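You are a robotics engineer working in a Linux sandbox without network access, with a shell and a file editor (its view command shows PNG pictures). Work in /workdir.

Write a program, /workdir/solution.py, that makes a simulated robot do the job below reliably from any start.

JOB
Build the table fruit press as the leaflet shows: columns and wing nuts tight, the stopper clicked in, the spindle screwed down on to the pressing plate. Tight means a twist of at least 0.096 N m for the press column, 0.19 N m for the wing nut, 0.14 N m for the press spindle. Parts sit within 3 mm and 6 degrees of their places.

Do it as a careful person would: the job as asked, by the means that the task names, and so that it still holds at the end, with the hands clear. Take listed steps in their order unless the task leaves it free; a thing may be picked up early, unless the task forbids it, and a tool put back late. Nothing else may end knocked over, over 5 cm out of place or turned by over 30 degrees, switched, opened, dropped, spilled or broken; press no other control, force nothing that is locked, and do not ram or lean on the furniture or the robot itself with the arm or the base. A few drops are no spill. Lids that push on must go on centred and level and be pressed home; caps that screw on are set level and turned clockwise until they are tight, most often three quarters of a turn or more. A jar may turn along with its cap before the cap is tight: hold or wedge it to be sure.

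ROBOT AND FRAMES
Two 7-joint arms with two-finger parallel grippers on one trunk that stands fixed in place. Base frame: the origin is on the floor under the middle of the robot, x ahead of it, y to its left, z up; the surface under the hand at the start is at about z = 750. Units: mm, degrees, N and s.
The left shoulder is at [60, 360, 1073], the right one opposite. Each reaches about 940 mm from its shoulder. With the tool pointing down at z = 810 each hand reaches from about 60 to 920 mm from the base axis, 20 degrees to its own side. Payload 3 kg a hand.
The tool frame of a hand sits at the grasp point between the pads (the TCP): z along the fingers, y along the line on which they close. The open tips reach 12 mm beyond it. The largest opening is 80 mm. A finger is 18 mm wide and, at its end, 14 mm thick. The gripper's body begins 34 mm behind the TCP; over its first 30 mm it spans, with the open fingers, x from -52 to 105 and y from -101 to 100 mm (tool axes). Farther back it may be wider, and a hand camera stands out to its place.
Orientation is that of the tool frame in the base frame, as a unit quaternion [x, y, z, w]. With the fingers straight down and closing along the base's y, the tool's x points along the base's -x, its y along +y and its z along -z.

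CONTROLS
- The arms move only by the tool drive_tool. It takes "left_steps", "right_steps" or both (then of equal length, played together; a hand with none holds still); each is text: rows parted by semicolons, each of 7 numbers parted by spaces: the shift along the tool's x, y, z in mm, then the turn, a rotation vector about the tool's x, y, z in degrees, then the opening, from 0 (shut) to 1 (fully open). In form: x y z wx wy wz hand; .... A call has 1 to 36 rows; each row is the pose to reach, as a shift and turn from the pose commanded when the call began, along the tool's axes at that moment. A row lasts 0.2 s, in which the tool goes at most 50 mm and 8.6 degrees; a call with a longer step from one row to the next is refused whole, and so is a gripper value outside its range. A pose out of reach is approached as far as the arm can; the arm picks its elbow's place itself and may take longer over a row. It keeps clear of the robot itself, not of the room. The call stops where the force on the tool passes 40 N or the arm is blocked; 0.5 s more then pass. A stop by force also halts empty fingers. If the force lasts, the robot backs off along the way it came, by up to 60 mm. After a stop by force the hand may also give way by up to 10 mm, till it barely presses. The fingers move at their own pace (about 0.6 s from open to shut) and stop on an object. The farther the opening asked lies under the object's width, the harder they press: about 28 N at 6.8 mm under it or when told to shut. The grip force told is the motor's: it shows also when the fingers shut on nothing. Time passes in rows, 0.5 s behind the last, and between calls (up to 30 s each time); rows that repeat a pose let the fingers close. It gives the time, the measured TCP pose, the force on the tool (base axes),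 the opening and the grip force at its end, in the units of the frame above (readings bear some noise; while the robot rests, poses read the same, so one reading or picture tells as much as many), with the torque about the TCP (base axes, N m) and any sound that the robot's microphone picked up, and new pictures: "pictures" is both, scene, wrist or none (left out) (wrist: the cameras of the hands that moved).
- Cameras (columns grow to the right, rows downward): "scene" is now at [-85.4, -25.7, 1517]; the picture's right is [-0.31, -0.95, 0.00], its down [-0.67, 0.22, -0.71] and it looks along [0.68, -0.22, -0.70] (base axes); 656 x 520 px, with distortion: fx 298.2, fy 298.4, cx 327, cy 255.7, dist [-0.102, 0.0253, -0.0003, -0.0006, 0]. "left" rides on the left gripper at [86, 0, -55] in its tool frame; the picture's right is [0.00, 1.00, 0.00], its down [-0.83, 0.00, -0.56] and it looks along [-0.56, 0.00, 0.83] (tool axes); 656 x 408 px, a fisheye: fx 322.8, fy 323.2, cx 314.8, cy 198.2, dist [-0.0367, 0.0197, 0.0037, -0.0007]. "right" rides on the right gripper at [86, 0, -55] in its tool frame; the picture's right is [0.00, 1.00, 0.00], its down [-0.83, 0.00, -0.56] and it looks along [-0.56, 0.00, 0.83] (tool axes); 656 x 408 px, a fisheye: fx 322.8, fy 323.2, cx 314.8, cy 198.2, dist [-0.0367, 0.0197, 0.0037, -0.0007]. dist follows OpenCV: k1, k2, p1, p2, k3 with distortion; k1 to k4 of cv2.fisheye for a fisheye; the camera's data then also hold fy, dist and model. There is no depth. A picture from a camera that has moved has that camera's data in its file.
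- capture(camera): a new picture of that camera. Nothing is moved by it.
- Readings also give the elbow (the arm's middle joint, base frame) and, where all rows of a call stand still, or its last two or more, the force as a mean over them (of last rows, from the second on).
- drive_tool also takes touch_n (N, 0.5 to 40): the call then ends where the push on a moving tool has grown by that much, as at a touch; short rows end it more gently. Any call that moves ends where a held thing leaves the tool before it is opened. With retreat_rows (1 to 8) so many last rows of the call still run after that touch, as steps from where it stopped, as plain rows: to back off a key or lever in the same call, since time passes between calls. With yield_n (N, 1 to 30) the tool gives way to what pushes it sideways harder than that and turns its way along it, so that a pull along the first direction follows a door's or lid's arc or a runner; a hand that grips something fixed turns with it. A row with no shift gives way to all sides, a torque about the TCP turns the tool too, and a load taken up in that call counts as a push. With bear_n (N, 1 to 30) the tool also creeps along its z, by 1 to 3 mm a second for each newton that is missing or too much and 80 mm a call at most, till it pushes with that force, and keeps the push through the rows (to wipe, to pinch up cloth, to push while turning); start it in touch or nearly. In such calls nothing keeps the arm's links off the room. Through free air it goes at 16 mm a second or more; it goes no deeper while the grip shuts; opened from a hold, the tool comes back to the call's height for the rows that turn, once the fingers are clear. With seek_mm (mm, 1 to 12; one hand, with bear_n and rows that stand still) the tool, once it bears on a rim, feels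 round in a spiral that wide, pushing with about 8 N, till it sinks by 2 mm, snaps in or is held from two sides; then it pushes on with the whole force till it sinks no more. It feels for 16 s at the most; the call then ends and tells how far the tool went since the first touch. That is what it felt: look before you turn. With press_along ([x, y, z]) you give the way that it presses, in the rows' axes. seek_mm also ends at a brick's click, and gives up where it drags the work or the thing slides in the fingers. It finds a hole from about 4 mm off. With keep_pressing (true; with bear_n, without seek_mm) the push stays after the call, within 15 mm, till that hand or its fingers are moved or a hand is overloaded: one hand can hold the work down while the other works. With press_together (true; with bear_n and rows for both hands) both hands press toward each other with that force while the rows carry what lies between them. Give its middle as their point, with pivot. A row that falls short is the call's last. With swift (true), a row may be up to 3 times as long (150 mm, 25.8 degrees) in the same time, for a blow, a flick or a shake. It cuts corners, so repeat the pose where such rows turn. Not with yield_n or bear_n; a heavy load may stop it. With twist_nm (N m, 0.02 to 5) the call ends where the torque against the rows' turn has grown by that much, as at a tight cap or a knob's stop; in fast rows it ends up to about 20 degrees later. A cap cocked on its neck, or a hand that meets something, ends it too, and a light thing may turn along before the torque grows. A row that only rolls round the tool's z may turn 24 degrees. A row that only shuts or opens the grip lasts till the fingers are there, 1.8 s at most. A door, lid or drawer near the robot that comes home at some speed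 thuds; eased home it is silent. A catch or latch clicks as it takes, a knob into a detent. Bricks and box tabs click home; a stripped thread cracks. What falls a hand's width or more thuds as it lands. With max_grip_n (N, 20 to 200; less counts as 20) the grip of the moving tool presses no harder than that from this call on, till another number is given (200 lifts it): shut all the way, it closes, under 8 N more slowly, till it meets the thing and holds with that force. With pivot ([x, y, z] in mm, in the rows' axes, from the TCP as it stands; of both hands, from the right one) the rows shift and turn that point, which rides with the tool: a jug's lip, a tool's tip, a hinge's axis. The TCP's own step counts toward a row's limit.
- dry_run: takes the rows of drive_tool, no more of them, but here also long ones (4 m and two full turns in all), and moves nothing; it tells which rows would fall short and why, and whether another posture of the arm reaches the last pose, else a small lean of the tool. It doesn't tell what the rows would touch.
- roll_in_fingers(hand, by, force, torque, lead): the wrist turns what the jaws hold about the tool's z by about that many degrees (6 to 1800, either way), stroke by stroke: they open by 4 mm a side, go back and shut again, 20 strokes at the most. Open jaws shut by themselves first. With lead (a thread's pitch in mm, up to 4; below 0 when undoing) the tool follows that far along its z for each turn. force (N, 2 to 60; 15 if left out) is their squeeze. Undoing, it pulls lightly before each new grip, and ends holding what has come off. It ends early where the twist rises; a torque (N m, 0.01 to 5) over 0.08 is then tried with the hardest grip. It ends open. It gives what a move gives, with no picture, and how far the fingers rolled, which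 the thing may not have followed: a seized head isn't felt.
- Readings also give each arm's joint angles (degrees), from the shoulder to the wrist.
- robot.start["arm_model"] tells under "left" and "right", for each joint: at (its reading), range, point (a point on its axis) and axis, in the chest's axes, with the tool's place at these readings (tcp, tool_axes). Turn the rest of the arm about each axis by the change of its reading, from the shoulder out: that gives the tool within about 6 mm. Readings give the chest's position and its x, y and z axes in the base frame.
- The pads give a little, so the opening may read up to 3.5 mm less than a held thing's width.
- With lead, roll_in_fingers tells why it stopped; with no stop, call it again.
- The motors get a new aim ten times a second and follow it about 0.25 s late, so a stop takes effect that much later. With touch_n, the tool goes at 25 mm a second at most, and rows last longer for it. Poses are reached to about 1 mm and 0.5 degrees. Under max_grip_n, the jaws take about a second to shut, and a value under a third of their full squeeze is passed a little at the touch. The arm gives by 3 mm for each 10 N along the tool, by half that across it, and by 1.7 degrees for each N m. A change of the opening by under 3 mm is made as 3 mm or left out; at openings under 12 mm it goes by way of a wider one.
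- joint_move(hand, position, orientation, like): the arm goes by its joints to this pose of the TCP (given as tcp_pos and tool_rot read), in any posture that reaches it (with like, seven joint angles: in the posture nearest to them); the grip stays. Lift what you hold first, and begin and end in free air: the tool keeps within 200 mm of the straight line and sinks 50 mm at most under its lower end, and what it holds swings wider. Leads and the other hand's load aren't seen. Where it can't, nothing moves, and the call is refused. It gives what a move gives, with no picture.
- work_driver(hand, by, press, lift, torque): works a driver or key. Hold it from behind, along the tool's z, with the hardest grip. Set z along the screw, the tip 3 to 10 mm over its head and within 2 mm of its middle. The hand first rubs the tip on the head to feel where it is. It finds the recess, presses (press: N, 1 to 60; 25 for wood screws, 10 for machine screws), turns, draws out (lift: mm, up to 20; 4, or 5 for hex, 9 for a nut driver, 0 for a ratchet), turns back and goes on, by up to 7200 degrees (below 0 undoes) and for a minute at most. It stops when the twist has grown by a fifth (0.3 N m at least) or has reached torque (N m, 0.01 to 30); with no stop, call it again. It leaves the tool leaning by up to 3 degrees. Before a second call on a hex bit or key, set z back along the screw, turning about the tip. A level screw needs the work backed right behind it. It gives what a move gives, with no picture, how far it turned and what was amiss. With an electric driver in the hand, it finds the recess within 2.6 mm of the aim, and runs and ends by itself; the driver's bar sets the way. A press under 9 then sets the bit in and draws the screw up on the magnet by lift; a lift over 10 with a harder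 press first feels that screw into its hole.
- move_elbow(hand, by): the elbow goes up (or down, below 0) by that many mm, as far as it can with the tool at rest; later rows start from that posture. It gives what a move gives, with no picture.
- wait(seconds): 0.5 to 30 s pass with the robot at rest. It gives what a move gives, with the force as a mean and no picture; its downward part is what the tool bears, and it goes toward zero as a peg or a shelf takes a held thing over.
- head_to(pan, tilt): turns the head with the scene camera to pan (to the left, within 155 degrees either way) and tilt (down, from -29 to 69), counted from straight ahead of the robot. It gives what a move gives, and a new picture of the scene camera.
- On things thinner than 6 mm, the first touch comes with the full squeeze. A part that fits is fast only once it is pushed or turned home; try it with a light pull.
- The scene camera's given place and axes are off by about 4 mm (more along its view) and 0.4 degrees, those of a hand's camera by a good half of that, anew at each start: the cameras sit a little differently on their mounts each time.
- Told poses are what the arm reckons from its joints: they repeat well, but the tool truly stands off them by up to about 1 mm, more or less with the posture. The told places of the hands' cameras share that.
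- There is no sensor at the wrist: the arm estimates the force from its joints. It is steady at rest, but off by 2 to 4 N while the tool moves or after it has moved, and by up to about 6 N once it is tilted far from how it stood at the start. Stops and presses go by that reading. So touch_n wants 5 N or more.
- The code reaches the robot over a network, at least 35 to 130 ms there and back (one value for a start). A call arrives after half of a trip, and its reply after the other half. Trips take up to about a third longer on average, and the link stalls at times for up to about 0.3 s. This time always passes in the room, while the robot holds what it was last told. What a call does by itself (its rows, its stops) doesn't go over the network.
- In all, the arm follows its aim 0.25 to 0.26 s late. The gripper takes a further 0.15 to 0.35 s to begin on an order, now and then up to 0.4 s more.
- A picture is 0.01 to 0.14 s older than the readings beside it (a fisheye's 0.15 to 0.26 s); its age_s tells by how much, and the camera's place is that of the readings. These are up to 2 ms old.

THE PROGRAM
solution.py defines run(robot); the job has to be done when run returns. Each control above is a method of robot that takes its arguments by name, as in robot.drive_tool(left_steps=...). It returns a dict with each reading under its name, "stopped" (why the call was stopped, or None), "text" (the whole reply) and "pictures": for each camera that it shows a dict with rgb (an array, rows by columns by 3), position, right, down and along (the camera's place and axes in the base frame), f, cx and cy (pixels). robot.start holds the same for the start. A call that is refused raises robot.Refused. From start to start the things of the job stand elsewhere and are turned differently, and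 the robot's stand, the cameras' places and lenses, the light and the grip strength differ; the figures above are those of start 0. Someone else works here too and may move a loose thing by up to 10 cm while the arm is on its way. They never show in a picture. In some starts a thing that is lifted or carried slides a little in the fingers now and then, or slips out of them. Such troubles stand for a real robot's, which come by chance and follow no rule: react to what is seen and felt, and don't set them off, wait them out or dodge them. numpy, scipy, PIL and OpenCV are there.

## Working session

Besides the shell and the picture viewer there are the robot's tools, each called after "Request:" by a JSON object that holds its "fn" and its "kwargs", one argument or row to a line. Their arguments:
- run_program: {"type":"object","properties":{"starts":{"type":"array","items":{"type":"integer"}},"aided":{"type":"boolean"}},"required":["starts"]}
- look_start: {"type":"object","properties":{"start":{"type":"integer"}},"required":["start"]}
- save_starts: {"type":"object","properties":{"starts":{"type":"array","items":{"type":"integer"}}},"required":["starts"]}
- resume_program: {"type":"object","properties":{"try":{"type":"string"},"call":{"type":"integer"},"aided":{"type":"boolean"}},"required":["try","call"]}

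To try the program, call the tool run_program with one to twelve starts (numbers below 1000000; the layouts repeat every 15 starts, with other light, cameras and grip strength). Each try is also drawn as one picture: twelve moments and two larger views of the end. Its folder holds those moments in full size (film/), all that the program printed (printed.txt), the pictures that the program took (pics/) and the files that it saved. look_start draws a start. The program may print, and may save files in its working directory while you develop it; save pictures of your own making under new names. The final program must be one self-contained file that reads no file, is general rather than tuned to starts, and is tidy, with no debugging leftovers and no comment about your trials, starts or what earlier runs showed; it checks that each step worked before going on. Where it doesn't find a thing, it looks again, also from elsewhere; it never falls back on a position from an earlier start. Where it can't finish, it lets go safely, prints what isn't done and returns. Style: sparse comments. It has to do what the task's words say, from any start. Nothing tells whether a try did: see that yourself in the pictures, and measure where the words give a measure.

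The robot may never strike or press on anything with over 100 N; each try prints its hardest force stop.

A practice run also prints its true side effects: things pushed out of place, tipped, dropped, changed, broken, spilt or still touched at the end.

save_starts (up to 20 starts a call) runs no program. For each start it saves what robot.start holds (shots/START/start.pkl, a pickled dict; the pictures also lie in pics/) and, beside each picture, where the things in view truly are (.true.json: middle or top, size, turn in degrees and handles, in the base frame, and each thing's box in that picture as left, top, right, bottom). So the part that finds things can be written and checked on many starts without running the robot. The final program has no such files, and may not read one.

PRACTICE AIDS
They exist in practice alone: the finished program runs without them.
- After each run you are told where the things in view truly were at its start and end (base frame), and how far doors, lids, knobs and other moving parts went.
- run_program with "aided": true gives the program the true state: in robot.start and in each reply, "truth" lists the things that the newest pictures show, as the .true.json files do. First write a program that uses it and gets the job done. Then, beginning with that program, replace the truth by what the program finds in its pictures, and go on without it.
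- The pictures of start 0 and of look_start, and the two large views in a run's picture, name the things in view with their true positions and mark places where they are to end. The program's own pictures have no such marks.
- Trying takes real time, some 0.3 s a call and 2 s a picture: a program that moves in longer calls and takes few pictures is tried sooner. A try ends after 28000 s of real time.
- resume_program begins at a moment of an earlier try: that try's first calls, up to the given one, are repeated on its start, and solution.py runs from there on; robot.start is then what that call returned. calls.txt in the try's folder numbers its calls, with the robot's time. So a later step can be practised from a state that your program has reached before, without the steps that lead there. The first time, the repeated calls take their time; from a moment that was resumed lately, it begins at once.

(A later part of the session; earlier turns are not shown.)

```bash
cd /workdir; cat src/40_plan.py
```

```text
# ---------------------------------------------------------------- planning

Grasp = collections.namedtuple('Grasp', 'pose opening width short cost rough')
Goal = collections.namedtuple('Goal', 'host local depth cost')
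Leg = collections.namedtuple('Leg', 'cost arm grasp source goal')
BACK = frame(-35 * Z)
MOST_LEAN = 63


def skin(low, high, step):
    """Points on the faces of a box."""
    lines = [np.linspace(a, b, int(np.ceil((b - a) / step)) + 1) for a, b in zip(low, high)]
    points = np.stack(np.meshgrid(*lines), -1).reshape(-1, 3)
    return points[(np.isclose(points, low) | np.isclose(points, high)).any(1)]


BODY = np.concatenate([skin(piece.min(0), piece.max(0), 17) for piece in PALM.pieces + CAMERA.pieces])
TIP = np.concatenate([skin((-9, 0, -7), (9, 14, 12), 6.4)] + [
    skin((-10, inner, z), (10, outer, z), 10) for z, inner, outer in ((-13, 2, 18), (-19, 4, 22), (-25, 5, 26), (-32, 8, 26))])
FACE = skin((-7, 0, -4.5), (7, 0, 10.5), 1.3)


def tips(gap):
    return carry(np.array(fingers(gap)), TIP).reshape(-1, 3)


def meets(shape, points, margin=0):
    points = points[((points > shape.points.min(0) - 2) & (points < shape.points.max(0) + 2)).all(1)]
    return ((shape.planes[..., :3] @ points.T + shape.planes[..., 3:]).max(1) < margin).any()


def holds(shape, grasp):
    """Whether both pads meet the part, and nothing else of the hand does."""
    coming = np.concatenate([np.r_[tips(grasp.opening), BODY] - back * Z for back in (0, 12, 24)])
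    pads = [carry(grasp.pose @ finger, FACE) for finger in fingers(grasp.width - 4)]
    return (all(meets(shape, pad) for pad in pads) and not meets(shape, carry(grasp.pose, coming), 1.5)
            and not meets(shape, carry(grasp.pose, tips(grasp.width + 1.5))))


def grasps(kind, down):
    """The ways to take a part that rests with this direction of it downward, as tool poses in its frame."""
    found, lying = [], abs(down[2]) < 0.9
    for grip, sign, skew in itertools.product(kind.grips, (1, -1), (0, -8, 8, -16, 16)):
        y = sign * (grip.axis if grip.axis is not None else unit(np.cross(Z, down)) if lying else Y)
        if grip.level and abs(dot(y, down)) < 0.5:
            y = turn(down, skew) @ unit(y - dot(y, down) * down)
        elif skew:
            continue
        below = unit(down - dot(down, y) * y)
        low = (kind.shape.points @ down).max() - grip.point @ down < 35
        for pitch in np.arange(-180, 180, 7.5):
            z = turn(y, pitch) @ (unit(y[2] * y - Z) if abs(y[2]) < 0.5 else below)
            if dot(z, down) < np.cos(np.radians(MOST_LEAN)) or abs(dot(y, down)) > 0.65:
                continue
            for short, spare in itertools.product((0, 2, 4, 6, 7.5, 9) if low or lying else (0, 3), (12, 7)):
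                pose = frame(grip.point - short * below - 3 * z, np.array([np.cross(y, z), y, z]).T)
                cost = grip.cost + 0.1 * short + (short / 7) ** 4 + 0.8 * (spare < 12) + abs(skew) / 6
                rough = grip.rough or bool(kind.thread and (pitch or short))
                found.append(Grasp(pose, grip.width + spare, grip.width, short, cost, rough))
    return found


def strain(arm, tools, relief, lift=0):
    """What tool poses cost the arm: infinite where it can't take them, also when lifted."""
    far, bend, roll, joints = arm.posture(tools)
    raised = tools.copy()
    raised[:, 2, 3] += lift
    far = np.maximum(far, arm.posture(raised)[0])
    cost = (np.degrees(np.arccos(np.clip(-tools[:, 2, 2], -1, 1))) / 35) ** 2 + abs(roll) / 900
    for value, easy, scale, most in ((far, 690, 22, 716), (bend, 5, 22, 45), (abs(roll), 135, 16, 158)):
        cost += np.where(value < most, (np.maximum(value - easy, 0) / scale) ** 2, np.inf)
    for pose in arm.shunned:
        cost += 4 * (norm(tools[:, :3, 3] - pose[:3, 3], axis=1) < 30) * ((tools[:, :3, :3] * pose[:3, :3]).sum((1, 2)) > 2.9)
    return np.where(relief.rise(joints, 40) < -55, cost, np.inf)


def charge(cost, tools, relief, checks):
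    """Adds to the cost of each pose at which points of the hand come too near to things."""
    for points, widen, margin, price in checks:
        live = np.flatnonzero(np.isfinite(cost))
        for some in np.array_split(live, len(live) * len(points) // 100000 + 1):
            cost[some] += np.where(relief.rise(carry(tools[some], points), widen) > -margin, price, 0)
    return cost


def sight(relief, targets, tools):
    """Whether the way from each target to the hand's camera is free."""
    way = carry(tools, LENS[None, :3, 3]) - targets[:, None]
    return relief.rise(targets[:, None] + way * np.linspace(0.08, 0.8, 19)[:, None]) < 0


def prices(arm, options, poses, wanted, relief, lift):
    """The cost of holding a part with each grasp at each pose, for the wanted pairs."""
    table = np.full((len(options), len(poses)), np.inf)
    hands, lift = np.array([option.pose for option in options]), np.broadcast_to(lift, len(poses))
    wanted = wanted & (hands[:, :3, 2] @ -poses[:, 2, :3].T > np.cos(np.radians(MOST_LEAN)))
    sizes = np.array([(option.opening, option.width) for option in options])
    for opening, width in np.unique(sizes, axis=0):
        rows, columns = np.nonzero(wanted & (sizes == (opening, width)).all(1)[:, None])
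        near = np.r_[tips(opening), tips(width)[::3]]
        checks = ((BODY[::11], 9, 5, np.inf), (near[::9], 2, 1, np.inf), (near, 2, 1, np.inf), (BODY, 9, 5, np.inf),
                  (carry(BACK, near[::3]), 5, 1, np.inf), (carry(BACK, BODY), 9, 5, np.inf),
                  (near[::2], 5, 1, 0.6), (BODY[::3], 18, 12, 0.6))
        for first in range(0, len(rows), 5000):
            row, column = rows[first:first + 5000], columns[first:first + 5000]
            tools = poses[column] @ hands[row]
            cost = charge(strain(arm, tools, relief, lift[column]), tools, relief, checks)
            table[row, column] = cost + 0.4 * ~sight(relief, poses[column, :3, 3] + 25 * Z, moved_up(tools, 25))
    return table


def moved_up(poses, by):
    return frame(by * Z) @ poses


def legs(arms, kind, sources, goals, here, there):
    """For each of the poses in which a part may rest, the cheapest way to one of the goals, or None."""
    every, best = grasps(kind, downward(sources[0])) if goals else [], [None] * len(sources)
    sources, targets = np.array(sources), np.array([goal.host.pose @ goal.local for goal in goals])
    final = np.array([goal.host.shape is BASE for goal in goals])
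    for arm, first in itertools.product(arms, range(0, len(every), 300)):
        options = every[first:first + 300]
        allowed = ~np.outer([option.rough for option in options], final)
        probe = prices(arm, options, sources, allowed.any(1)[:, None], here, 30) if len(sources) < 50 else None
        leave = prices(arm, options, targets, allowed if probe is None else allowed & np.isfinite(probe).any(1)[:, None],
                       there, np.where(final, 90, 30)) + [goal.cost for goal in goals]
        live = [np.isfinite(row).any() and holds(kind.shape, option) for option, row in zip(options, leave)]
        take = prices(arm, options, sources, np.array(live)[:, None], here, 30) if probe is None else probe
        total = take + np.where(live, leave.min(1) + [option.cost for option in options], np.inf)[:, None]
        total += norm(sources[:, :3, 3] - arm.pose[:3, 3], axis=1) / 1200
        for source, option in enumerate(total.argmin(0)):
            if total[option, source] < (best[source].cost if best[source] else np.inf):
                best[source] = Leg(total[option, source], arm, options[option], sources[source],
                                   goals[leave[option].argmin()])
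    return best


def takings(part):
    """The poses in which a part may be gripped as if it stood so, each with a cost."""
    if part.kind.rounded:
        return [(spun(part.pose, Z, a), 0) for a in range(0, 360, 15)]
    if part.shape is SLAT:
        flipped = spun(part.pose, X if abs(part.pose[2, 0]) > 0.7 else Y, 180, SLAT.middle)
        return [(pose, 0) for pose in (part.pose, flipped) if pose[2, 2] > -0.25]
    skews = (0, -4, 4, -8, 8, -11, 11, -14, 14) if part.shape is BAR else (0,)
    return [(spun(part.pose, Y, a, (0, 0, 13)), abs(a) / 4) for a in skews]


def places(kind, host, holes, others):
    """Goals at those of the seats or stands that are empty."""
    step = 15 if kind.rounded or kind.thread else 180
    return [Goal(host, spun(local, Z, a), depth, 0) for local, depth in holes for a in range(0, 360, step)
            if all(norm((host.pose @ local - thing.pose)[:3, 3]) > 15 for thing in others if thing.shape is kind.shape)]


def stands(kind, board, things, avoid=()):
    """Goals at those stands that no part is in the way of."""
    loose = Relief([thing for thing in things if isinstance(thing, Part)])
    return [goal for goal in places(kind, board, kind.stands, things)
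            if not loose.height(carry(board.pose @ goal.local, kind.shape.points[::7]), 5).any()
            and all(norm(((board.pose @ goal.local)[:3, 3] - point)[:2]) > reach for point, reach in avoid)]


def spots(kind, rest, board, relief, near, avoid=()):
    """Goals on bare, flat ground."""
    shape, found = kind.shape, []
    cloud = np.concatenate([scale * (shape.points[::len(shape.points) // 70 + 1] - shape.middle) for scale in (1, 0.6, 0.2)])
    centres = grid(np.arange(-122, 160, 35), np.arange(-490, 491, 35))
    for yaw in range(0, 360, 30):
        rot = turn(Z, yaw) @ rest
        points = carry(board.pose, centres[:, None] + cloud @ rot.T)
        top = relief.height(points, 12).max(1)
        flat = (top - relief.height(points, -6).min(1) < 0.7) & (abs(top - board.pose[2, 3] + 6) < 7)
        for point, reach in avoid:
            flat &= norm((points - point)[..., :2], axis=2).min(1) > reach
        costs = norm((points.mean(1) - near)[:, :2], axis=1) / 400
        costs += sum(0.5 * (relief.height(points, widen).max(1) > top + 13) for widen in (22, 40))
        for centre, level, cost in zip(centres[flat], top[flat] - board.pose[2, 3], costs[flat]):
            pose = at_height(frame(centre - rot @ shape.middle, rot), level - (shape.points @ rot[2]).min())
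            found.append(Goal(board, pose, 0, cost))
    return found


def leaning(kind, goals, down):
    """The goals, and the same with the part let go while it still leans towards how it rested before."""
    found = list(goals)
    if goals and not goals[0].depth:
        first = goals[0].local
        way, points = between(downward(first), down), kind.shape.points
        for angle in {min(most, norm(way)) for most in (12, 24, 34)}:
            if angle > 1:
                lean = spun(np.eye(4), unit(way), -angle, kind.shape.middle)
                rise = frame((carry(first, points)[:, 2].min() - carry(first @ lean, points)[:, 2].min()) * Z)
                found += [goal._replace(local=rise @ goal.local @ lean, cost=goal.cost + (angle / 19) ** 2) for goal in goals]
    return found


def route(arms, part, base, board, now, later, direct=True, avoid=()):
    """The first leg of the cheapest way to a seat, by way of stands or bare ground if need be.

    The things stand as in `now` for that leg and as in `later` for those after it. `avoid` holds points,
    each with the distance that the part is to keep from it.
    """
    sources, extras = zip(*takings(part))
    kind, down = part.kind, downward(sources[0])
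    here, there, both = Relief(now), Relief(later), Relief(now + later)
    rests = [LEVEL] if kind.shape in (HOOP, PLATE, BAR, NUT) else []
    lying = [nearest_rest(kind, rest, down) for rest, _ in kind.rests if rest[2, 2] < 0.9 and (not rests or down[2] > -0.7)]
    rests += sorted(lying, key=lambda rot: rot[2] @ down)[:1]
    stations = [functools.partial(stands, kind, board, now + later, [*avoid, (part.middle, 8)])] * bool(kind.stands) + [
        functools.partial(spots, kind, nearest_rest(kind, rest, down), board, both, part.middle, avoid) for rest in rests]
    onward = places(kind, base, kind.seats, later)
    goals, best = onward if direct else [], None
    for station in [list] + stations:
        stops = station()
        if stops:
            ways = legs(arms, kind, [board.pose @ stop.local for stop in stops], onward, there, there)
            stops = [stop._replace(cost=stop.cost + way.cost + 3) for stop, way in zip(stops, ways) if way]
            goals = leaning(kind, sorted(stops, key=lambda stop: stop.cost)[:700], down)
            onward = onward + goals
        for leg, extra in zip(legs(arms, kind, sources, goals, here, here), extras):
            if leg and (not best or leg.cost + extra < best.cost):
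                best = leg._replace(cost=leg.cost + extra)
        if best and best.cost < 10:
            break
        goals = []
    return best


def viewpoint(arm, target, distance, relief, earlier):
    """The best pose, and its cost, from which the hand's camera sees a point other than as in the earlier views."""
    tools, costs = [], []
    for yaw, lean, farther in itertools.product(range(0, 360, 15), (0, 17, 34), (1, 1.2, 1.5)):
        rot = turn(Z, yaw) @ turn(Y, lean) @ DOWN
        along = rot @ LENS[:3, 2]
        tools.append(frame(target - farther * distance * along - rot @ LENS[:3, 3], rot))
        alike = sum(max(0, 1 - norm(between(unit(target - view.eye), along)) / 50) for view in earlier)
        costs.append(4 * (farther - 1) + 4 * alike)
    tools = np.array(tools)
    costs += strain(arm, tools, relief) + abs(arm.posture(tools)[2] - arm.posture(arm.aim)[2]) / 250
    costs += 3 * ~sight(relief, np.tile(target + 4 * Z, (len(tools), 1)), tools)
    costs = charge(costs, tools, relief, [(np.r_[tips(80), BODY][::2], 22, 18, np.inf)])
    return costs.min(), tools[costs.argmin()]


def overpass(arm, start, goal, relief, points):
    """The two corners of a way up, across and down that keeps the points clear of things."""
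    level = max(start[2, 3], goal[2, 3])
    poses = np.array([at_height(start, level)] + arm.steps(at_height(start, level), [at_height(goal, level)], 20, 8))
    cloud = carry(poses, points)
    rise = max(0, relief.rise(cloud, 22).max() + 18, relief.rise(arm.posture(poses)[3], 40).max() + 60)
    if norm((goal - start)[:2, 3]) > 60:
        rise = max(rise, 880 - cloud[..., 2].min())
    return [arm.in_reach(at_height(pose, level + rise)) for pose in (start, goal)]
```

```bash
cd /workdir; sed -n 1,300p src/50_job.py
```

```text
# ---------------------------------------------------------------- the job

SURVEY = {'right': [(170, -20), (130, -190), (130, -360), (20, -470), (-90, -350), (-90, -190), (-130, -20)],
          'left': [(-50, 280), (-100, 150), (130, 130), (130, 330), (-50, 300)]}
PECKS = [(0, 0), (0, 1.3), (0, -1.3), (1.2, 0), (-1.2, 0), (1.2, 1.5), (-1.2, 1.5), (-1.2, -1.5), (1.2, -1.5),
         (0, 2.8), (0, -2.8)]


class Job:
    def __init__(self, robot):
        self.robot = robot
        self.right, self.left = self.arms = Arm(robot, 'right'), Arm(robot, 'left')
        self.base = self.board = self.leaflet = None
        self.fixed, self.parts = [], []

    def things(self, *but):
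        return [thing for thing in self.fixed + self.parts if thing.pose is not None and thing not in but]

    # Moving and looking

    def park(self, arm):
        if norm((arm.pose - arm.home)[:3, 3]) > 30:
            self.go(arm, arm.home, arm.opening)

    def go(self, arm, goal, opening):
        """Goes up, across and down, as high as the things on the way ask for."""
        points = np.r_[tips(max(opening, arm.opening, arm.gap)), BODY][::2]
        if arm.load:
            points = np.r_[points, carry(arm.hold, arm.load.shape.points[::3])]
        pace, relief = (45, 15) if arm.load else (70, 19), Relief(self.things())
        for unwound in (False, True):
            if unwound:
                arm.unwind()
            up, over = overpass(arm, arm.aim, goal, relief, points)
            if not arm.can_pass([up, over, goal]):
                continue
            rising = arm.steps(arm.aim, [up, up], *pace) if up[2, 3] > arm.aim[2, 3] + 2 else []
            poses = arm.steps(up, [over, over, goal] if over[2, 3] > goal[2, 3] + 2 else [goal], *pace) + [goal] * 2
            if arm.drive(rising + poses, [arm.opening] * len(rising) + [opening] * len(poses), swift=True):
                miss = inverse(arm.aim) @ arm.pose
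                arm.aim = arm.aim @ nudge(0.5 * np.r_[miss[:3, 3], rotvec(miss[:3, :3])])
                return
            if arm.stopped:
                break
        arm.shunned.append(goal)
        raise Trouble('the %s arm did not get there' % arm.side)

    def travel(self, arm, goal, opening):
        self.park(self.left if arm is self.right else self.right)
        self.go(arm, goal, opening)

    def look(self, target, count=1, distance=200, arms=None, earlier=()):
        """Views of a point from several sides."""
        views, relief = [], Relief(self.things())
        for _ in range(count):
            choices = [(*viewpoint(arm, target, distance, relief, [*earlier, *views]), arm) for arm in arms or self.arms]
            cost, pose, arm = min(choices, key=lambda one: one[0] + norm((one[1] - one[2].pose)[:3, 3]) / 300)
            if np.isfinite(cost):
                self.travel(arm, pose, 80)
                views.append(arm.view())
        return views

    def survey(self, arm, earlier=()):
        views = []
        for x, y in SURVEY[arm.side]:
            target = carry(self.board.pose, (x, y, 8))
            near = [view for view in [*earlier, *views] if norm(view.project(target) - view.centre) < 60]
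            views += self.look(target, 1, 250, [arm], near)
        return views

    # Finding things

    def lay_out(self, board):
        """Puts down what the kit has at set places on its board."""
        self.board = Thing(BOARD, board)
        self.fixed = [self.base, self.board, self.leaflet, Thing(LABEL, board), Thing(TABLE, board @ frame((-174, 0, -12)))]
        homes = {'column': PINS[:2], 'slat': SLOTS[::-1], 'bar': [RISERS], 'nut': [None] * 2}
        self.parts = [Part(kind, None if home is None else board @ home)
                      for kind in KINDS.values() for home in homes.get(kind.name, [None])]

    def find_bench(self):
        picture = self.robot.start['pictures']['scene']
        for pan in (-10, -35, 15, None):
            scene = View(picture)
            at, score = red_disc(scene, 795)
            if score > 0.5:
                break
            if pan is None:
                raise Trouble('the base of the press is not in sight')
            for arm in self.arms:
                self.park(arm)
            picture = self.robot.head_to(pan=pan, tilt=45)['pictures']['scene']
        self.base, self.leaflet = Thing(BASE, frame((*at[:2], 762))), Thing(LEAFLET, None)
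        self.lay_out(self.base.pose)
        scene.explain(self.things())
        turns = [spun(self.base.pose @ frame((265, 0, -12)), Z, a) for a in range(-24, 25, 3)]
        pose = slide(LEAFLET, turns, grid(np.arange(-70, 71, 10), np.arange(-400, 401, 10)), [scene], 8)
        self.leaflet.pose = fit(LEAFLET, pose, [scene], [], (20, 20, 0.1, 0.1, 0.1, 5), pose, (8, 6, 4, 3))

    def measure_base(self):
        """Finds the base and the mounting error of the right hand's camera together."""
        views = []
        for _ in range(3):
            views += self.look(carry(self.base.pose, 30 * Z), 4, 235, [self.right], views)
            find_fingers(views)
            for view in views:
                view.explain([])
            turns = [spun(self.base.pose, Z, a) for a in range(-8, 9, 4)]
            pose = slide(BASE, turns, grid(*[np.arange(-40, 41, 4)] * 2), views, 4)
            spread = (10, 10, 8, 0.01, 0.01, 5)
            pose = fit(BASE, pose, views, [], spread, pose, (8, 6, 4), None, 500)
            pose = fit(BASE, pose, views, [], spread, pose, (4, 3, 3, 2, 2), LENS_SPREAD, 500)
            if agreement(BASE, pose, views, []) > 0.2:
                self.base.pose, self.right.lens = pose, inverse(views[0].told) @ views[0].pose
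                self.lay_out(pose)
                return views
        raise Trouble('the base of the press is not clear to see')

    def take_stock(self):
        self.find_bench()
        views = self.measure_base() + self.survey(self.right)
        board = self.board.pose
        self.lay_out(fit(BOARD, board, views, self.things(self.board), (1.5, 1.5, 0.01, 0.01, 0.01, 1), board, most=800))
        lefts = self.survey(self.left)
        find_fingers(lefts)
        fit(BOARD, self.board.pose, lefts, self.things(self.board), (0.5, 0.5, 0.5, 0.01, 0.01, 0.1), self.board.pose,
            (6, 4, 3, 2, 2), LENS_SPREAD, 800)
        self.left.lens = inverse(lefts[0].told) @ lefts[0].pose
        views += lefts
        self.leaflet.pose = fit(LEAFLET, self.leaflet.pose, views, self.things(self.leaflet), (10, 10, 0.1, 0.1, 0.1, 3),
                                self.leaflet.pose, (10, 8, 6, 4, 3))
        for name in ('hoop', 'plate', 'spindle', 'nut', 'stopper'):
            for part in self.of_kind(name):
                score, pose = locate(part.kind, views, self.things())
                part.pose = pose if score > 0.6 * part.kind.least else None
                if score < part.kind.least + 0.03:
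                    self.attempt(self.find, part)

    def of_kind(self, name):
        return [part for part in self.parts if part.kind.name == name]

    def find(self, part):
        """Looks closely at a part where it is thought to be, and else searches the table for it."""
        kind, earlier = part.kind, []
        near = part.last_seen if part.pose is None else part.middle
        part.in_stand = False
        for search in range(3):
            if search or near is None:
                earlier += self.survey(self.right, earlier) + self.survey(self.left, earlier)
                pose = locate(kind, earlier[-12:], self.things(part))[1]
                near = None if pose is None else carry(pose, kind.shape.middle)
            for count in (2, 3) * (near is not None):
                part.views = self.look(near, count)
                hints = part.hints + [part.pose] * (part.pose is not None)
                score, pose = locate(kind, part.views, self.things(part), near, 160, hints, count > 2)
                if score > 0.6 * kind.least:
                    way, near = norm(carry(pose, kind.shape.middle) - near), carry(pose, kind.shape.middle)
                    part.pose, part.last_seen = pose, near
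                    if score > kind.least * (1 - 0.15 * search) and way < 30:
                        part.hints, part.seat = [], self.seat_under(part)
                        return
            part.pose = None
        raise Trouble('it is not to be found')

    def seat_under(self, part):
        """The free seat in which a part stands, if any."""
        goals = places(part.kind, self.base, part.kind.seats, self.things(part))
        return next((goal for goal in goals if norm((self.base.pose @ goal.local - part.pose)[:2, 3]) < 3
                     and abs(rotvec((inverse(self.base.pose @ goal.local) @ part.pose)[:3, :3])[2]) < 9
                     and self.sits(part, goal, False)), None)

    def sits(self, part, goal, home):
        """Whether a part's pose is that of its seat: right home, or else on the way there."""
        seat, kind = self.base.pose @ goal.local, part.kind
        travel = kind.thread.travel if kind.thread else 0
        height, lean = (part.pose - seat)[2, 3] + travel, norm(between(part.pose[:3, 2], seat[:3, 2]))
        turned = 0 if kind.rounded or kind.thread else wrap(bearing(part.pose[:3, 0]) - bearing(seat[:3, 0]), 180)
        slack = 0 if home else travel + 1 + 3 * (kind.shape is STOPPER)
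        return (-3.5 < height < 2.2 + slack and lean < (4.5 if home or not slack > 1 else 12) and abs(turned) < 5
                and norm((part.pose - seat)[:2, 3]) < (2.5 if home else 4))

    def inspect(self, part, views):
        """Sets the pose of a part that was put in its seat to what the views show; tells whether they show it."""
        seat, kind = self.base.pose @ part.seat.local, part.kind
        pose = frame((*seat[:2, 3], part.pose[2, 3]), turn(Z, bearing(part.pose[:3, 0])))
        rivals = [pose] + [spun(pose, heading(a), lean) for lean in (5, 10, 18) for a in range(0, 360, 45)]
        if not kind.rounded:
            rivals += [spun(pose, Z, a) for a in (range(-90, 90, 5) if kind.thread else range(-20, 21, 4))]
        rises, others = np.outer(np.arange(-6, part.seat.depth + 8, 1.5), Z), self.things(part)
        for view in views:
            view.explain(others)
        fits = [fit(part.shape, start, views, others, (0.5, 0.5, 2, 1.5, 1.5, 3), frame(pose[:3, 3]), (5, 3, 2, 2))
                for start in (pose, slide(part.shape, rivals, rises, views, 0.8))]
        score, found = best_of((agreement(part.shape, one, views, others) - price, one) for one, price in zip(fits, (0, 0.06)))
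        part.pose = found if score > 0.5 * kind.least else pose
        return score > 0.5 * kind.least

    # Carrying parts

    def plan(self, part, later=None, **options):
        """The next leg for a part, one that the arm is known to get through."""
        for _ in range(5):
            now = self.things(part)
            leg = route(self.arms, part, self.base, self.board, now, later or now, **options)
            if not leg:
                return None
            self.park(self.left if leg.arm is self.right else self.right)
            ends = [leg.source @ leg.grasp.pose, leg.goal.host.pose @ leg.goal.local @ leg.grasp.pose]
            ways = [[leg.arm.in_reach(at_height(end, 980)), end] for end in ends]
            if leg.arm.can_pass(ways[0] + ways[0][:1] + ways[1]):
                return leg
            leg.arm.shunned.append(ends[leg.arm.can_pass(ways[0])])
        return None

    def pick(self, part, leg):
        arm, grasp = leg.arm, leg.grasp
        taking = inverse(part.pose) @ leg.source @ grasp.pose
        self.travel(arm, part.pose @ taking @ BACK, grasp.opening)
        view, others = arm.view(), self.things(part)
        spread = (1.5, 1.5, 0.01, 1.5, 1.5, 2) if part.in_stand else (2, 2, 0.01, 0.01, 0.01, 4)
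        pose = fit(part.shape, part.pose, [view] + part.views, others, spread, frame(part.pose[:3, 3]), (6, 4, 3, 2))
        if not view.still_shows(Thing(part.shape, pose), others) and norm(part.middle - part.doubted) > 4:
            part.doubted = part.middle
            raise Trouble('it is no longer where it was')
        part.pose, tool = pose, pose @ taking
        self.lower_round(arm, tool, grasp)
        arm.fingers(0)
        if not -4 < arm.gap - grasp.width < 2.5:
            arm.shunned.append(tool)
            arm.fingers(grasp.opening)
            raise Trouble('the fingers did not shut on it')
        slip = inverse(arm.pose) @ tool
        arm.hold = nudge(np.r_[slip[:3, 3] * [1, 0, 1], rotvec(slip[:3, :3]) * Y]) @ inverse(grasp.pose)
        arm.load, arm.grasp, arm.first_hold = part, grasp, arm.hold
        part.pose, part.hints, part.views, part.in_stand, part.fast = None, [pose], [], False, False
        arm.shift(24 * Z, step=12)

    def lower_round(self, arm, tool, grasp):
        """Brings the open fingers to a pose; for a low grip, down to just over the ground."""
        arm.move(tool @ frame(-24 * Z))
        if arm.feel((tool - arm.pose)[:3, 3], 7):
            if norm((tool - arm.pose)[:3, 3]) > 2.5:
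                arm.shunned.append(tool)
                raise Trouble('the fingers met something')
            arm.shift(0.7 * Z)
        elif grasp.short and Relief(self.fixed).rise(carry(tool, tips(grasp.opening))) > -3.5:
            arm.shift((0.7 if arm.feel(-7 * Z, step=2.5) else 7) * Z)

    def see_load(self, arm, goal, price):
        """Looks whether the part has slid in the fingers, and where its goal is; tells how much that changed."""
        view, host, shape = arm.view(), goal.host, arm.load.shape
        before = (host.pose @ goal.local - arm.pose @ arm.hold)[:3, 3]
        pose = slid(shape, arm.pose @ arm.first_hold, arm.pose @ frame(3 * Z), view, price)
        arm.hold = inverse(arm.pose) @ pose
        if goal.depth:
            host.pose = fit(host.shape, host.pose, [view], self.things(host) + [Thing(shape, pose)],
                            (1.5, 1.5, 0.01, 0.01, 0.01, 0.7), host.pose, (6, 4, 3, 2), most=600)
        return norm((host.pose @ goal.local - pose)[:3, 3] - before)

    @staticmethod
    def above(arm, goal, height, aside=(0, 0)):
        """The tool pose that holds the part this high over its goal."""
        return moved(goal.host.pose @ goal.local @ frame((*aside, 0)), height * Z) @ inverse(arm.hold)

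    @staticmethod
    def left_to_go(arm, goal):
        return (arm.pose @ arm.hold - goal.host.pose @ goal.local)[2, 3]

    def enter(self, arm, goal):
        """Lowers the part into its goal, feeling for the way in; tells whether it went in."""
        kind = arm.load.kind
        if not goal.depth:
            arm.move(self.above(arm, goal, 6))
            return arm.feel(-22 * Z)
        force = 22 if kind.shape is STOPPER and goal.host is self.base else 6
        pecking, height = kind.shape in (STOPPER, SLAT), goal.depth + 3
        for aside in PECKS if pecking else PECKS[:1] * 2:
            arm.align(self.above(arm, goal, height, aside), arm.hold[:3, 3])
            touched = arm.feel(-(height + 6) * Z, force)
            if touched and not pecking and 0.6 * goal.depth < self.left_to_go(arm, goal) < goal.depth + 6:
                arm.bear(8, seek_mm=3)
            left = self.left_to_go(arm, goal)
            if left < -3 or left > goal.depth + 10:
                break
            if touched and left < 0.6 * goal.depth:
                if left > 1.5:
                    arm.feel(-(left + 4) * Z, max(force, 10))
                return True
            height = left + 2.5
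        return False

    def put(self, arm, goal):
        cloud = carry(goal.host.pose @ goal.local, arm.load.shape.points)
        low = goal.depth + 10
        high = max(low, Relief(self.things()).rise(cloud, 9) + 10)
        self.travel(arm, self.above(arm, goal, high), 0)
        for price in (0.09, 0.04, 0.02):
            for _ in range(3):
```

```bash
cd /workdir; sed -n 301,600p src/50_job.py; cat dev/wrap.py; cat dev/lg.sh
```

```text
                change = self.see_load(arm, goal, price)
                if change < 2.5 and self.left_to_go(arm, goal) < low + 15:
                    break
                if change > 2.5:
                    arm.move(self.above(arm, goal, max(low, self.left_to_go(arm, goal))), rest=2)
                else:
                    arm.move(self.above(arm, goal, self.left_to_go(arm, goal)))
                    if not arm.move(self.above(arm, goal, low), rest=2):
                        raise Trouble('it caught on the way down')
            if self.enter(arm, goal):
                return
            arm.shift(max(4, low - self.left_to_go(arm, goal)) * Z, rest=2)
        raise Trouble('it does not go in')

    def let_go(self, arm, goal=None):
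        part = arm.load
        part.pose = goal.host.pose @ goal.local if goal and goal.depth else arm.pose @ arm.hold
        part.in_stand = bool(goal and goal.depth and goal.host is self.board)
        arm.load = None
        arm.fingers(arm.grasp.opening)
        self.back_off(arm)

    @staticmethod
    def back_off(arm):
        arm.move(arm.in_reach(arm.aim @ BACK), rest=2)
        arm.raise_elbow()

    def transfer(self, part, leg):
        arm, goal = leg.arm, leg.goal
        self.pick(part, leg)
        part.hints.append(goal.host.pose @ goal.local)
        self.put(arm, goal)
        part.hints = []
        if goal.host is self.base:
            part.seat = goal
            if part.kind.thread:
                return self.screw(arm, part)
        self.let_go(arm, goal)

    # Fastening

    def screw(self, arm, part, turned=0):
        """Turns a part that sits on its thread, stroke by stroke, till it bears the twist that makes it tight."""
        thread, seat = part.kind.thread, self.base.pose @ part.seat.local
        grip = seat[:3, 3] + (part.kind.grips[0].point[2] + 3.3) * Z
        arm.load, part.pose, firm = None, arm.pose @ arm.hold, 0
        if tilt(arm.aim @ frame(rot=DOWN)) > 1.5 or norm((arm.pose[:3, 3] - grip)[:2]) > 1.5:
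            arm.fingers(thread.opening)
            arm.move(upright(grip - thread.sunk(turned) * Z, arm.split(arm.aim)[6]))
        for _ in range(45):
            before = arm.posture(arm.aim)[2]
            room = before + thread.stroke / 2
            if room < 25:
                self.wind_back(arm, part, grip - thread.sunk(turned) * Z)
                continue
            late = firm or turned + room > thread.degrees - 330
            angle = 10 if firm else room - 7 * late
            tested = self.stroke(arm, angle, thread.sunk(turned + angle) - thread.sunk(turned), late)
            turned += before - arm.posture(arm.aim)[2]
            held, missed = arm.twist, arm.gap < part.kind.grips[0].width - 3
            arm.fingers(thread.opening)
            part.pose = frame(seat[:3, 3] - thread.sunk(turned) * Z, turn(Z, bearing((arm.pose @ arm.hold)[:3, 0])))
            twist = (held - arm.twist) * tested
            firm = firm + 1 + (twist > 0.36) if twist > thread.twist else 0
            part.fast = firm > 1
            if part.fast or missed or turned > thread.degrees + 1100:
                break
        self.back_off(arm)
        if not part.fast:
            raise Trouble('it does not get tight')

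    @staticmethod
    def stroke(arm, angle, sink, late):
        """Grips and turns. Late in the thread, or after a stop, a slow bit follows that leaves the twist on."""
        poses = [arm.aim] * (3 if arm.opening else 0) + arm.rolled(arm.aim, angle, sink, 15 if late else 23.5)
        free = arm.drive(poses, [0] * len(poses), 8, swift=True, twist_nm=0.45)
        if not free and not any(word in arm.stopped for word in ('torque', 'twist')):
            raise Trouble('the hand was stopped while it turned')
        if late or not free:
            arm.drive(arm.rolled(arm.aim, 7, 0, 2.5), [0] * 3, 8, twist_nm=0.8)
        return bool(late or not free)

    @staticmethod
    def wind_back(arm, part, grip):
        thread = part.kind.thread
        if not arm.opening:
            arm.fingers(thread.opening)
        back = thread.stroke / 2 - arm.posture(arm.aim)[2] if part.kind.rounded else thread.stroke
        poses = arm.rolled(arm.aim, -back, 0, 23.5)
        end = upright(grip, arm.split(poses[-1])[6])
        poses = [moved(pose, thread.lift * Z) for pose in [arm.aim] * 2 + poses + [end]] if thread.lift else poses[:-1]
        if not arm.drive(poses + [end], [thread.opening] * (len(poses) + 1), swift=True):
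            raise Trouble('the hand was stopped while it went back')

    def reach_for(self, part, at, yaws, opening):
        """Brings the best placed hand down to a point on a part that is in its seat."""
        relief = Relief(self.things(part))
        tools = np.array([upright(at, yaw) for yaw in yaws])
        checks = [(tips(opening), 2, 1, np.inf), (BODY, 9, 5, np.inf)]
        costs = np.array([charge(strain(arm, tools, relief, 35), tools, relief, checks)
                          + abs(arm.posture(tools)[2] - arm.posture(arm.aim)[2]) / 400
                          + norm(arm.pose[:3, 3] - at) / 300 for arm in self.arms])
        if not np.isfinite(costs.min()):
            raise Trouble('no hand gets at it')
        side, yaw = np.unravel_index(costs.argmin(), costs.shape)
        arm, tool = self.arms[side], tools[yaw]
        self.travel(arm, tool @ frame(-22 * Z), opening)
        return arm, tool

    def screw_on(self, part):
        """Takes up a part again that is on its thread but not yet tight."""
        seat = self.base.pose @ part.seat.local
        at = np.r_[seat[:2, 3], part.pose[2, 3] + part.kind.grips[0].point[2] + 3.3]
        yaws = bearing(part.pose[:3, 0]) + np.arange(0, 360, 15 if part.kind.rounded else 180)
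        arm, tool = self.reach_for(part, at, yaws, part.kind.thread.opening)
        if arm.feel((tool - arm.pose)[:3, 3], 7):
            raise Trouble('the fingers met something')
        arm.hold = inverse(arm.pose) @ part.pose
        self.screw(arm, part, part.kind.thread.degrees * np.clip((seat - part.pose)[2, 3] / part.kind.thread.travel, 0, 1))

    def click_in(self, part):
        """Presses on the stopper with the shut fingers, harder and harder, till it clicks."""
        top = carry(self.base.pose @ part.seat.local, 38.4 * Z)
        arm, tool = self.reach_for(part, top + 12 * Z, range(0, 360, 15), 0)
        arm.feel((tool - arm.pose)[:3, 3] - 6 * Z, 7)
        for newtons in (14, 22, 30):
            if not arm.clicked:
                arm.bear(newtons)
        if not arm.clicked:
            arm.shift(-6 * Z, step=1)
        part.fast, arm.aim = True, arm.pose
        self.back_off(arm)
        arm.fingers(60)
        if not arm.clicked:
            print('The stopper was pressed as hard as the arm can, but no click was heard.')

    # Seeing it through

    def advance(self, part):
        """Does the next thing that a part needs."""
        if not part.seat and not part.in_stand:
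            self.find(part)
        if not part.seat:
            for arm in self.arms:
                arm.clicked = False
            leg = self.plan(part)
            self.transfer(part, leg) if leg else self.clear_round(part)
        while part.seat and not part.done:
            part.fast |= part.shape is STOPPER and any(arm.clicked for arm in self.arms)
            ready = part.fast or not (part.kind.thread or part.shape is STOPPER)
            if self.confirm(part, ready):
                part.done = ready
                if not ready:
                    self.screw_on(part) if part.kind.thread else self.click_in(part)
                continue
            part.fast = False
            if not self.sits(part, part.seat, False) or not part.kind.thread:
                part.seat = None
            raise Trouble('it does not sit right')

    def confirm(self, part, home):
        """Whether a part sits in its seat, as seen from where the hand is or, in doubt, from two more sides."""
        arm = min(self.arms, key=lambda one: norm(one.pose[:3, 3] - part.middle))
        views, pose = [arm.view()], part.pose
        if self.inspect(part, views) and self.sits(part, part.seat, home):
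            return True
        part.pose = pose
        views += self.look(part.middle, 2, 170, earlier=views)
        return self.inspect(part, views) and self.sits(part, part.seat, home)

    def clear_round(self, part):
        """Moves away a loose part that keeps the hands from this one."""
        loose = [other for other in self.parts if other is not part and other.pose is not None and not other.seat]
        for other in sorted(loose, key=lambda one: norm(one.middle - part.middle) - one.shape.radius)[:4]:
            rest = self.things(part, other)
            if route(self.arms, part, self.base, self.board, rest, rest):
                return self.set_aside(other, avoid=[(part.middle, 115)])
        raise Trouble('no hand gets at it')

    def set_aside(self, part, **options):
        if not part.in_stand:
            self.find(part)
        leg = self.plan(part, direct=False, **options)
        if not leg:
            raise Trouble('the %s can not be moved' % part.kind.name)
        self.transfer(part, leg)

    def make_room(self):
        """Lays parts down elsewhere that no hand would get at once the press has grown."""
        built = []
        for part in self.parts:
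            if part.pose is not None and part.shape not in (COLUMN, SLAT):
                later = self.fixed + built + [one for one in self.parts[len(built) + 1:] if one.pose is not None]
                for _ in range(3):
                    leg = route(self.arms, part, self.base, self.board, later, later)
                    if not built or leg and leg.cost < 25:
                        break
                    self.attempt(self.set_aside, part, later=later)
                    if part.pose is None:
                        break
            seats = places(part.kind, self.base, part.kind.seats, built)
            built.append(Thing(part.shape, self.base.pose @ seats[0].local))

    def attempt(self, step, part, **options):
        """Tries a step; after trouble the hands are left empty and clear."""
        try:
            step(part, **options)
        except (Trouble, self.robot.Refused) as trouble:
            print('%s: %s' % (part.kind.name, trouble))
            part.in_stand = False
            for arm in self.arms:
                self.free_hand(arm)

    def free_hand(self, arm):
        part = arm.load
        try:
            if part:
                arm.check_load()
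                self.lay_down(arm)
        except Dropped:
            part.last_seen, arm.load = carry(arm.pose @ arm.hold, part.shape.middle), None
            part.last_seen[2] = min(part.last_seen[2], Relief(self.things()).height(part.last_seen, 5) + 15)
        except (Trouble, self.robot.Refused):
            arm.feel(-max(1, -Relief(self.fixed).rise(carry(arm.pose @ arm.hold, part.shape.points)) + 3) * Z)
            self.let_go(arm)
        if arm.pose[2, 3] < 1050:
            arm.aim = arm.pose
            arm.fingers(min(80, arm.gap + 14) if arm.opening == 0 else arm.opening)
            self.back_off(arm)

    def lay_down(self, arm):
        """Puts what a hand holds where it can be taken up again."""
        kind, things = arm.load.kind, self.things()
        relief, down = Relief(things), downward(arm.load.hints[0])
        goals = stands(kind, self.board, things)
        for rest, _ in kind.rests:
            rest = nearest_rest(kind, rest, down)
            goals += [goal._replace(cost=goal.cost + 3) for goal in spots(kind, rest, self.board, relief, arm.pose[:3, 3])]
        poses = np.array([goal.host.pose @ goal.local for goal in goals])
        costs = prices(arm, [arm.grasp], poses, True, relief, 30)[0] + [goal.cost for goal in goals]
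        if not np.isfinite(costs.min()):
            raise Trouble('there is no room for it')
        goal = goals[costs.argmin()]
        self.put(arm, goal)
        self.let_go(arm, goal)

    def mount(self, part):
        for _ in range(12):
            self.attempt(self.advance, part)
            if part.done:
                return
        raise Trouble('the %s could not be mounted' % part.kind.name)

    def review(self):
        """A last look at the whole press."""
        views = self.look(carry(self.base.pose, 110 * Z), 4, 230)
        for part in self.parts:
            seen = self.inspect(part, views)
            part.done = not seen or self.sits(part, part.seat, False)


def run(robot):
    job = Job(robot)
    try:
        job.take_stock()
        job.make_room()
        for part in job.parts:
            job.mount(part)
        job.review()
    except (Trouble, robot.Refused) as trouble:
        print('Stopped:', trouble)
    for arm in job.arms:
        try:
            job.park(arm)
        except (Trouble, robot.Refused) as trouble:
            print('Not parked:', trouble)
    undone = [part.kind.name for part in job.parts if not part.done] if job.parts else list(KINDS)
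    print('Not done: ' + ', '.join(undone) if undone else 'The press is built.')


# ======================= development wrapper (not part of the final program)
import resource as _rs, pickle as _pk, time as _tm, traceback as _tb
np.set_printoptions(suppress=True, precision=1, linewidth=200)
_LOG = open('log.txt', 'w', buffering=1); _EV = []; _S = dict(n=0, t=0, t0=_tm.time(), truth=None)
_NAMES = {id(v): k for k, v in list(globals().items()) if isinstance(v, Shape)}
def log(*a): _LOG.write('%4d %6.1f ' % (_S['n'], _S['t']) + ' '.join(str(x) for x in a) + '\n')
_print = print
def print(*a): log('PRINT', *a); _print(int(_S['t']), *a)
class _Cap(BaseException): pass
class _Proxy:
    def __init__(s, r): s.r, s.start, s.Refused = r, r.start, r.Refused
    def __getattr__(s, name):
        def call(**kw):
            if _S['t'] > CAP: raise _Cap()
            who = [f.name for f in _tb.extract_stack()[:-1] if f.name not in ('drive', 'move', 'shift', 'w', '<module>')][-2:]
            try: r = getattr(s.r, name)(**kw)
            except s.Refused as e: _S['n'] += 1; log('  REFUSED', name, who, e, str(kw)[:600]); raise
            _S['n'] += 1; _S['t'] = r.get('time', _S['t'])
            side = 'left' if 'left_steps' in kw or 'left' in (kw.get('hand'), kw.get('camera')) else 'right'
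            if name == 'capture': _S['truth'] = r.get('truth'); log('  .capture', side)
            elif name == 'dry_run': log('  .dry', side, r['text'][:230])
            else:
                q = frame(r[side + '_tcp_pos'], Rotation.from_quat(r[side + '_tool_rot']).as_matrix()); a = _S['job'].arms[side == 'left']
                sp = a.split(q); rows = kw.get(side + '_steps', '').count(';') + 1
                log('  .%s %s/%s n%d' % (side[0], *who, rows), sp[:3], 'L%.0f Y%.0f' % (norm(sp[3:6]), sp[6]), 'g%.1f' % r[side + '_finger_gap'], 'F', np.array(r[side + '_ft_force']).round(), 'T%.2f' % r[side + '_ft_torque'][2],
                    'q', [int(x) for x in r[side + '_joint angles'][2::2]], (r['stopped'] or '')[:110], r.get('heard') or '', r.get('fingers rolled') or '')
            return r
        return call
def _pp(p): return 'None' if p is None else '%s t%.1f y%.0f' % (p[:3, 3], tilt(p), bearing(p[:3, 0]))
def _true(shape, pose):
    nm = _NAMES[id(shape)].lower(); c = carry(pose, shape.middle)
    ts = [t for t in _S['truth'] or [] if nm in t['name'] and norm(t['centre'] - c) < 150]
    if not ts: return ''
    t = min(ts, key=lambda t: norm(t['centre'] - c)); return '| est-true %s tilt %s' % (c - t['centre'], t['tilt'])
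def _ev(tag, shape, views, things, p0, p1, score):
    _EV.append(dict(tag=tag, n=_S['n'], shape=_NAMES[id(shape)], views=[(getattr(v, 'n', 0), getattr(v, 'side', 'scene'), v.pose, v.gap) for v in views],
                    things=[(_NAMES[id(t.shape)], t.pose) for t in things], p0=p0, p1=p1, score=score))
    log('EV%d' % (len(_EV) - 1), tag, _NAMES[id(shape)], '%.2f' % score, _pp(p1), '' if p0 is None or p1 is None else 'd%s r%s' % ((p1 - p0)[:3, 3], rotvec(p1[:3, :3] @ p0[:3, :3].T)), '' if p1 is None else _true(shape, p1))
def _caller(): return [f.name for f in _tb.extract_stack() if f.name != 'w'][-2]
_view, _slid, _locate, _fit, _agree, _still, _insp = Arm.view, slid, locate, fit, agreement, View.still_shows, Job.inspect
def w(s): v = _view(s); v.n, v.side = _S['n'], s.side; return v
Arm.view = w
def w(shape, pose, pads, view, price): r = _slid(shape, pose, pads, view, price); _ev('see_load', shape, [view], [], pose, r, price); return r
slid = w
def w(s, t, o): r = _still(s, t, o); log('still', r); return r
View.still_shows = w
def w(s, part, views):
    p0 = part.pose; _S['ag'] = []; r = _insp(s, part, views); _ev('inspect', part.shape, views, s.things(part), p0, part.pose, max(_S['ag'], default=0)); return r
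Job.inspect = w
def w(kind, views, things, *a): r = _locate(kind, views, things, *a); _ev(_caller(), kind.shape, views, things, None, r[1], r[0]); return r
locate = w
def w(shape, pose, views, things, *a, **k):
    r = _fit(shape, pose, views, things, *a, **k); c = _caller()
    if c not in ('inspect', 'settle', '<listcomp>'): _ev('fit:' + c, shape, views, things, pose, r, 0)
    return r
fit = w
def w(*a):
    r = _agree(*a); c = _caller()
    if c == 'measure_base': log('agreement %.2f' % r)
    _S.setdefault('ag', []).append(r)
    return r
agreement = w
def _trace(name):
    f = getattr(Job, name)
    def w(s, *a, **k):
        log('>', name, *[x.kind.name for x in a if isinstance(x, Part)]); r = f(s, *a, **k)
        if name == 'plan' and r:
            a, b = [r.arm.split(p @ r.grasp.pose) for p in (r.source, r.goal.host.pose @ r.goal.local)]
            log('LEG %s c%.1f %s %s L%.0f Y%.0f -> %s%s L%.0f Y%.0f grip%s w%.1f short%s' % (r.arm.side, r.cost, 'R' if r.grasp.rough else '', a[:3], norm(a[3:6]), a[6], 'seat' if r.goal.host is s.base else 'stand' if r.goal.depth else 'spot', b[:3], norm(b[3:6]), b[6], r.grasp.pose[:3, 3], r.grasp.width, r.grasp.short))
        if name in ('enter', 'confirm'): log('<', name, r, '' if name != 'enter' else 'left %.1f' % s.left_to_go(*a))
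        if name == 'take_stock': log('lens', [(x.lens[:3, 3], rotvec(x.lens[:3, :3])) for x in s.arms])
        if name in ('mount', 'take_stock'): _pk.dump(_EV, open('events.pkl', 'wb')); log('real', int(_tm.time() - _S['t0']), 'cpu', int(_tm.process_time()), 'MB', _rs.getrusage(0).ru_maxrss // 1024)
        return r
    setattr(Job, name, w)
for _n in 'take_stock make_room mount find plan pick put enter confirm screw screw_on click_in clear_round set_aside lay_down review'.split(): _trace(_n)
_init = Job.__init__
def w(s, r): _S['job'] = s; _init(s, r)
Job.__init__ = w
def stage(job, part):
    ready = []
    def step(part):
        if not part.in_stand: job.find(part)
        leg = job.plan(part)
        if not leg or leg.goal.host is job.base: ready.append(1)
        else: job.transfer(part, leg)
    for _ in range(6):
        if not ready: job.attempt(step, part)
_run = run
def run(robot):
    try: (script or _run)(_Proxy(robot))
    except _Cap: print('time cap')
    except Exception: log(_tb.format_exc()); print(_tb.format_exc()[-500:])
    _pk.dump(_EV, open('events.pkl', 'wb'))
CAP, script = 1400, None
#!/bin/sh
# lg.sh RUN from to  (call numbers)
awk -v a=${2:-0} -v b=${3:-99999} '$1>=a && $1<=b' runs/$1/log.txt | grep -v "\.capture\|every row is in reach" | sed 's/stopped in row \([0-9]*\) ([a-z]* hand): the /STOP\1 /; s/force on the tool changed by as much as was asked.*/touch/; s/torque grew by the amount asked.*/twist/; s/  */ /g; s/\[ /[/g; s/\. / /g; s/\.\]/]/g; s/-0 /0 /g' | cut -c1-${W:-170}
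```

```bash
cd /workdir; ls runs | tail -14; for s in 37 42 24; do echo == $s; grep -n "PRINT" runs/015_start$s/log.txt | cut -c1-150 | awk '!s[$3$4$5$6$7$8$9]++ || NR<12'; done
```

```text
014_start28
014_start29
015_start165
015_start18
015_start21
015_start24
015_start31
015_start34
015_start35
015_start37
015_start40
015_start41
015_start42
015_start43
== 37
168: 115  151.6 PRINT column: it left the fingers
342: 258  436.8 PRINT column: it does not get tight
393: 303  534.5 PRINT column: it does not get tight
816: 540  823.6 PRINT hoop: it left the fingers
884: 582  872.4 PRINT plate: it left the fingers
916: 605  900.3 PRINT plate: the fingers met something
1283: 862 1321.6 PRINT spindle: the right arm did not get there
1300: 873 1333.3 PRINT spindle: the right arm did not get there
1317: 884 1345.2 PRINT spindle: the right arm did not get there
1334: 895 1356.8 PRINT spindle: the right arm did not get there
1351: 906 1368.7 PRINT spindle: the right arm did not get there
1368: 917 1380.5 PRINT spindle: the right arm did not get there
1385: 928 1392.5 PRINT spindle: the right arm did not get there
1402: 939 1404.4 PRINT spindle: the right arm did not get there
1403: 939 1404.4 PRINT time cap
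== 42
239: 175  281.1 PRINT column: it does not get tight
293: 223  383.5 PRINT column: it does not get tight
344: 268  480.4 PRINT column: it does not get tight
902: 607  932.2 PRINT plate: it left the fingers
968: 653 1016.2 PRINT plate: it left the fingers
1306: 890 1386.5 PRINT spindle: row 1 steps farther than a row can; nothing moved
1312: 893 1386.5 PRINT Stopped: row 1 steps farther than a row can; nothing moved
1315: 895 1386.5 PRINT Not parked: row 1 steps farther than a row can; nothing moved
1316: 895 1386.5 PRINT Not done: spindle
== 24
192: 139  230.2 PRINT column: it does not get tight
835: 513  710.0 PRINT nut: row 5 steps farther than a row can; nothing moved
863: 530  728.5 PRINT nut: no hand gets at it
876: 538  738.4 PRINT nut: no hand gets at it
889: 546  747.9 PRINT nut: no hand gets at it
902: 554  757.6 PRINT nut: no hand gets at it
915: 562  767.0 PRINT nut: no hand gets at it
928: 570  776.6 PRINT nut: no hand gets at it
941: 578  785.9 PRINT nut: no hand gets at it
954: 586  795.2 PRINT nut: no hand gets at it
967: 594  804.5 PRINT nut: no hand gets at it
980: 602  814.1 PRINT nut: no hand gets at it
993: 610  823.7 PRINT nut: no hand gets at it
996: 612  828.3 PRINT Stopped: the nut could not be mounted
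999: 614  832.5 PRINT Not done: nut, nut, spindle
```

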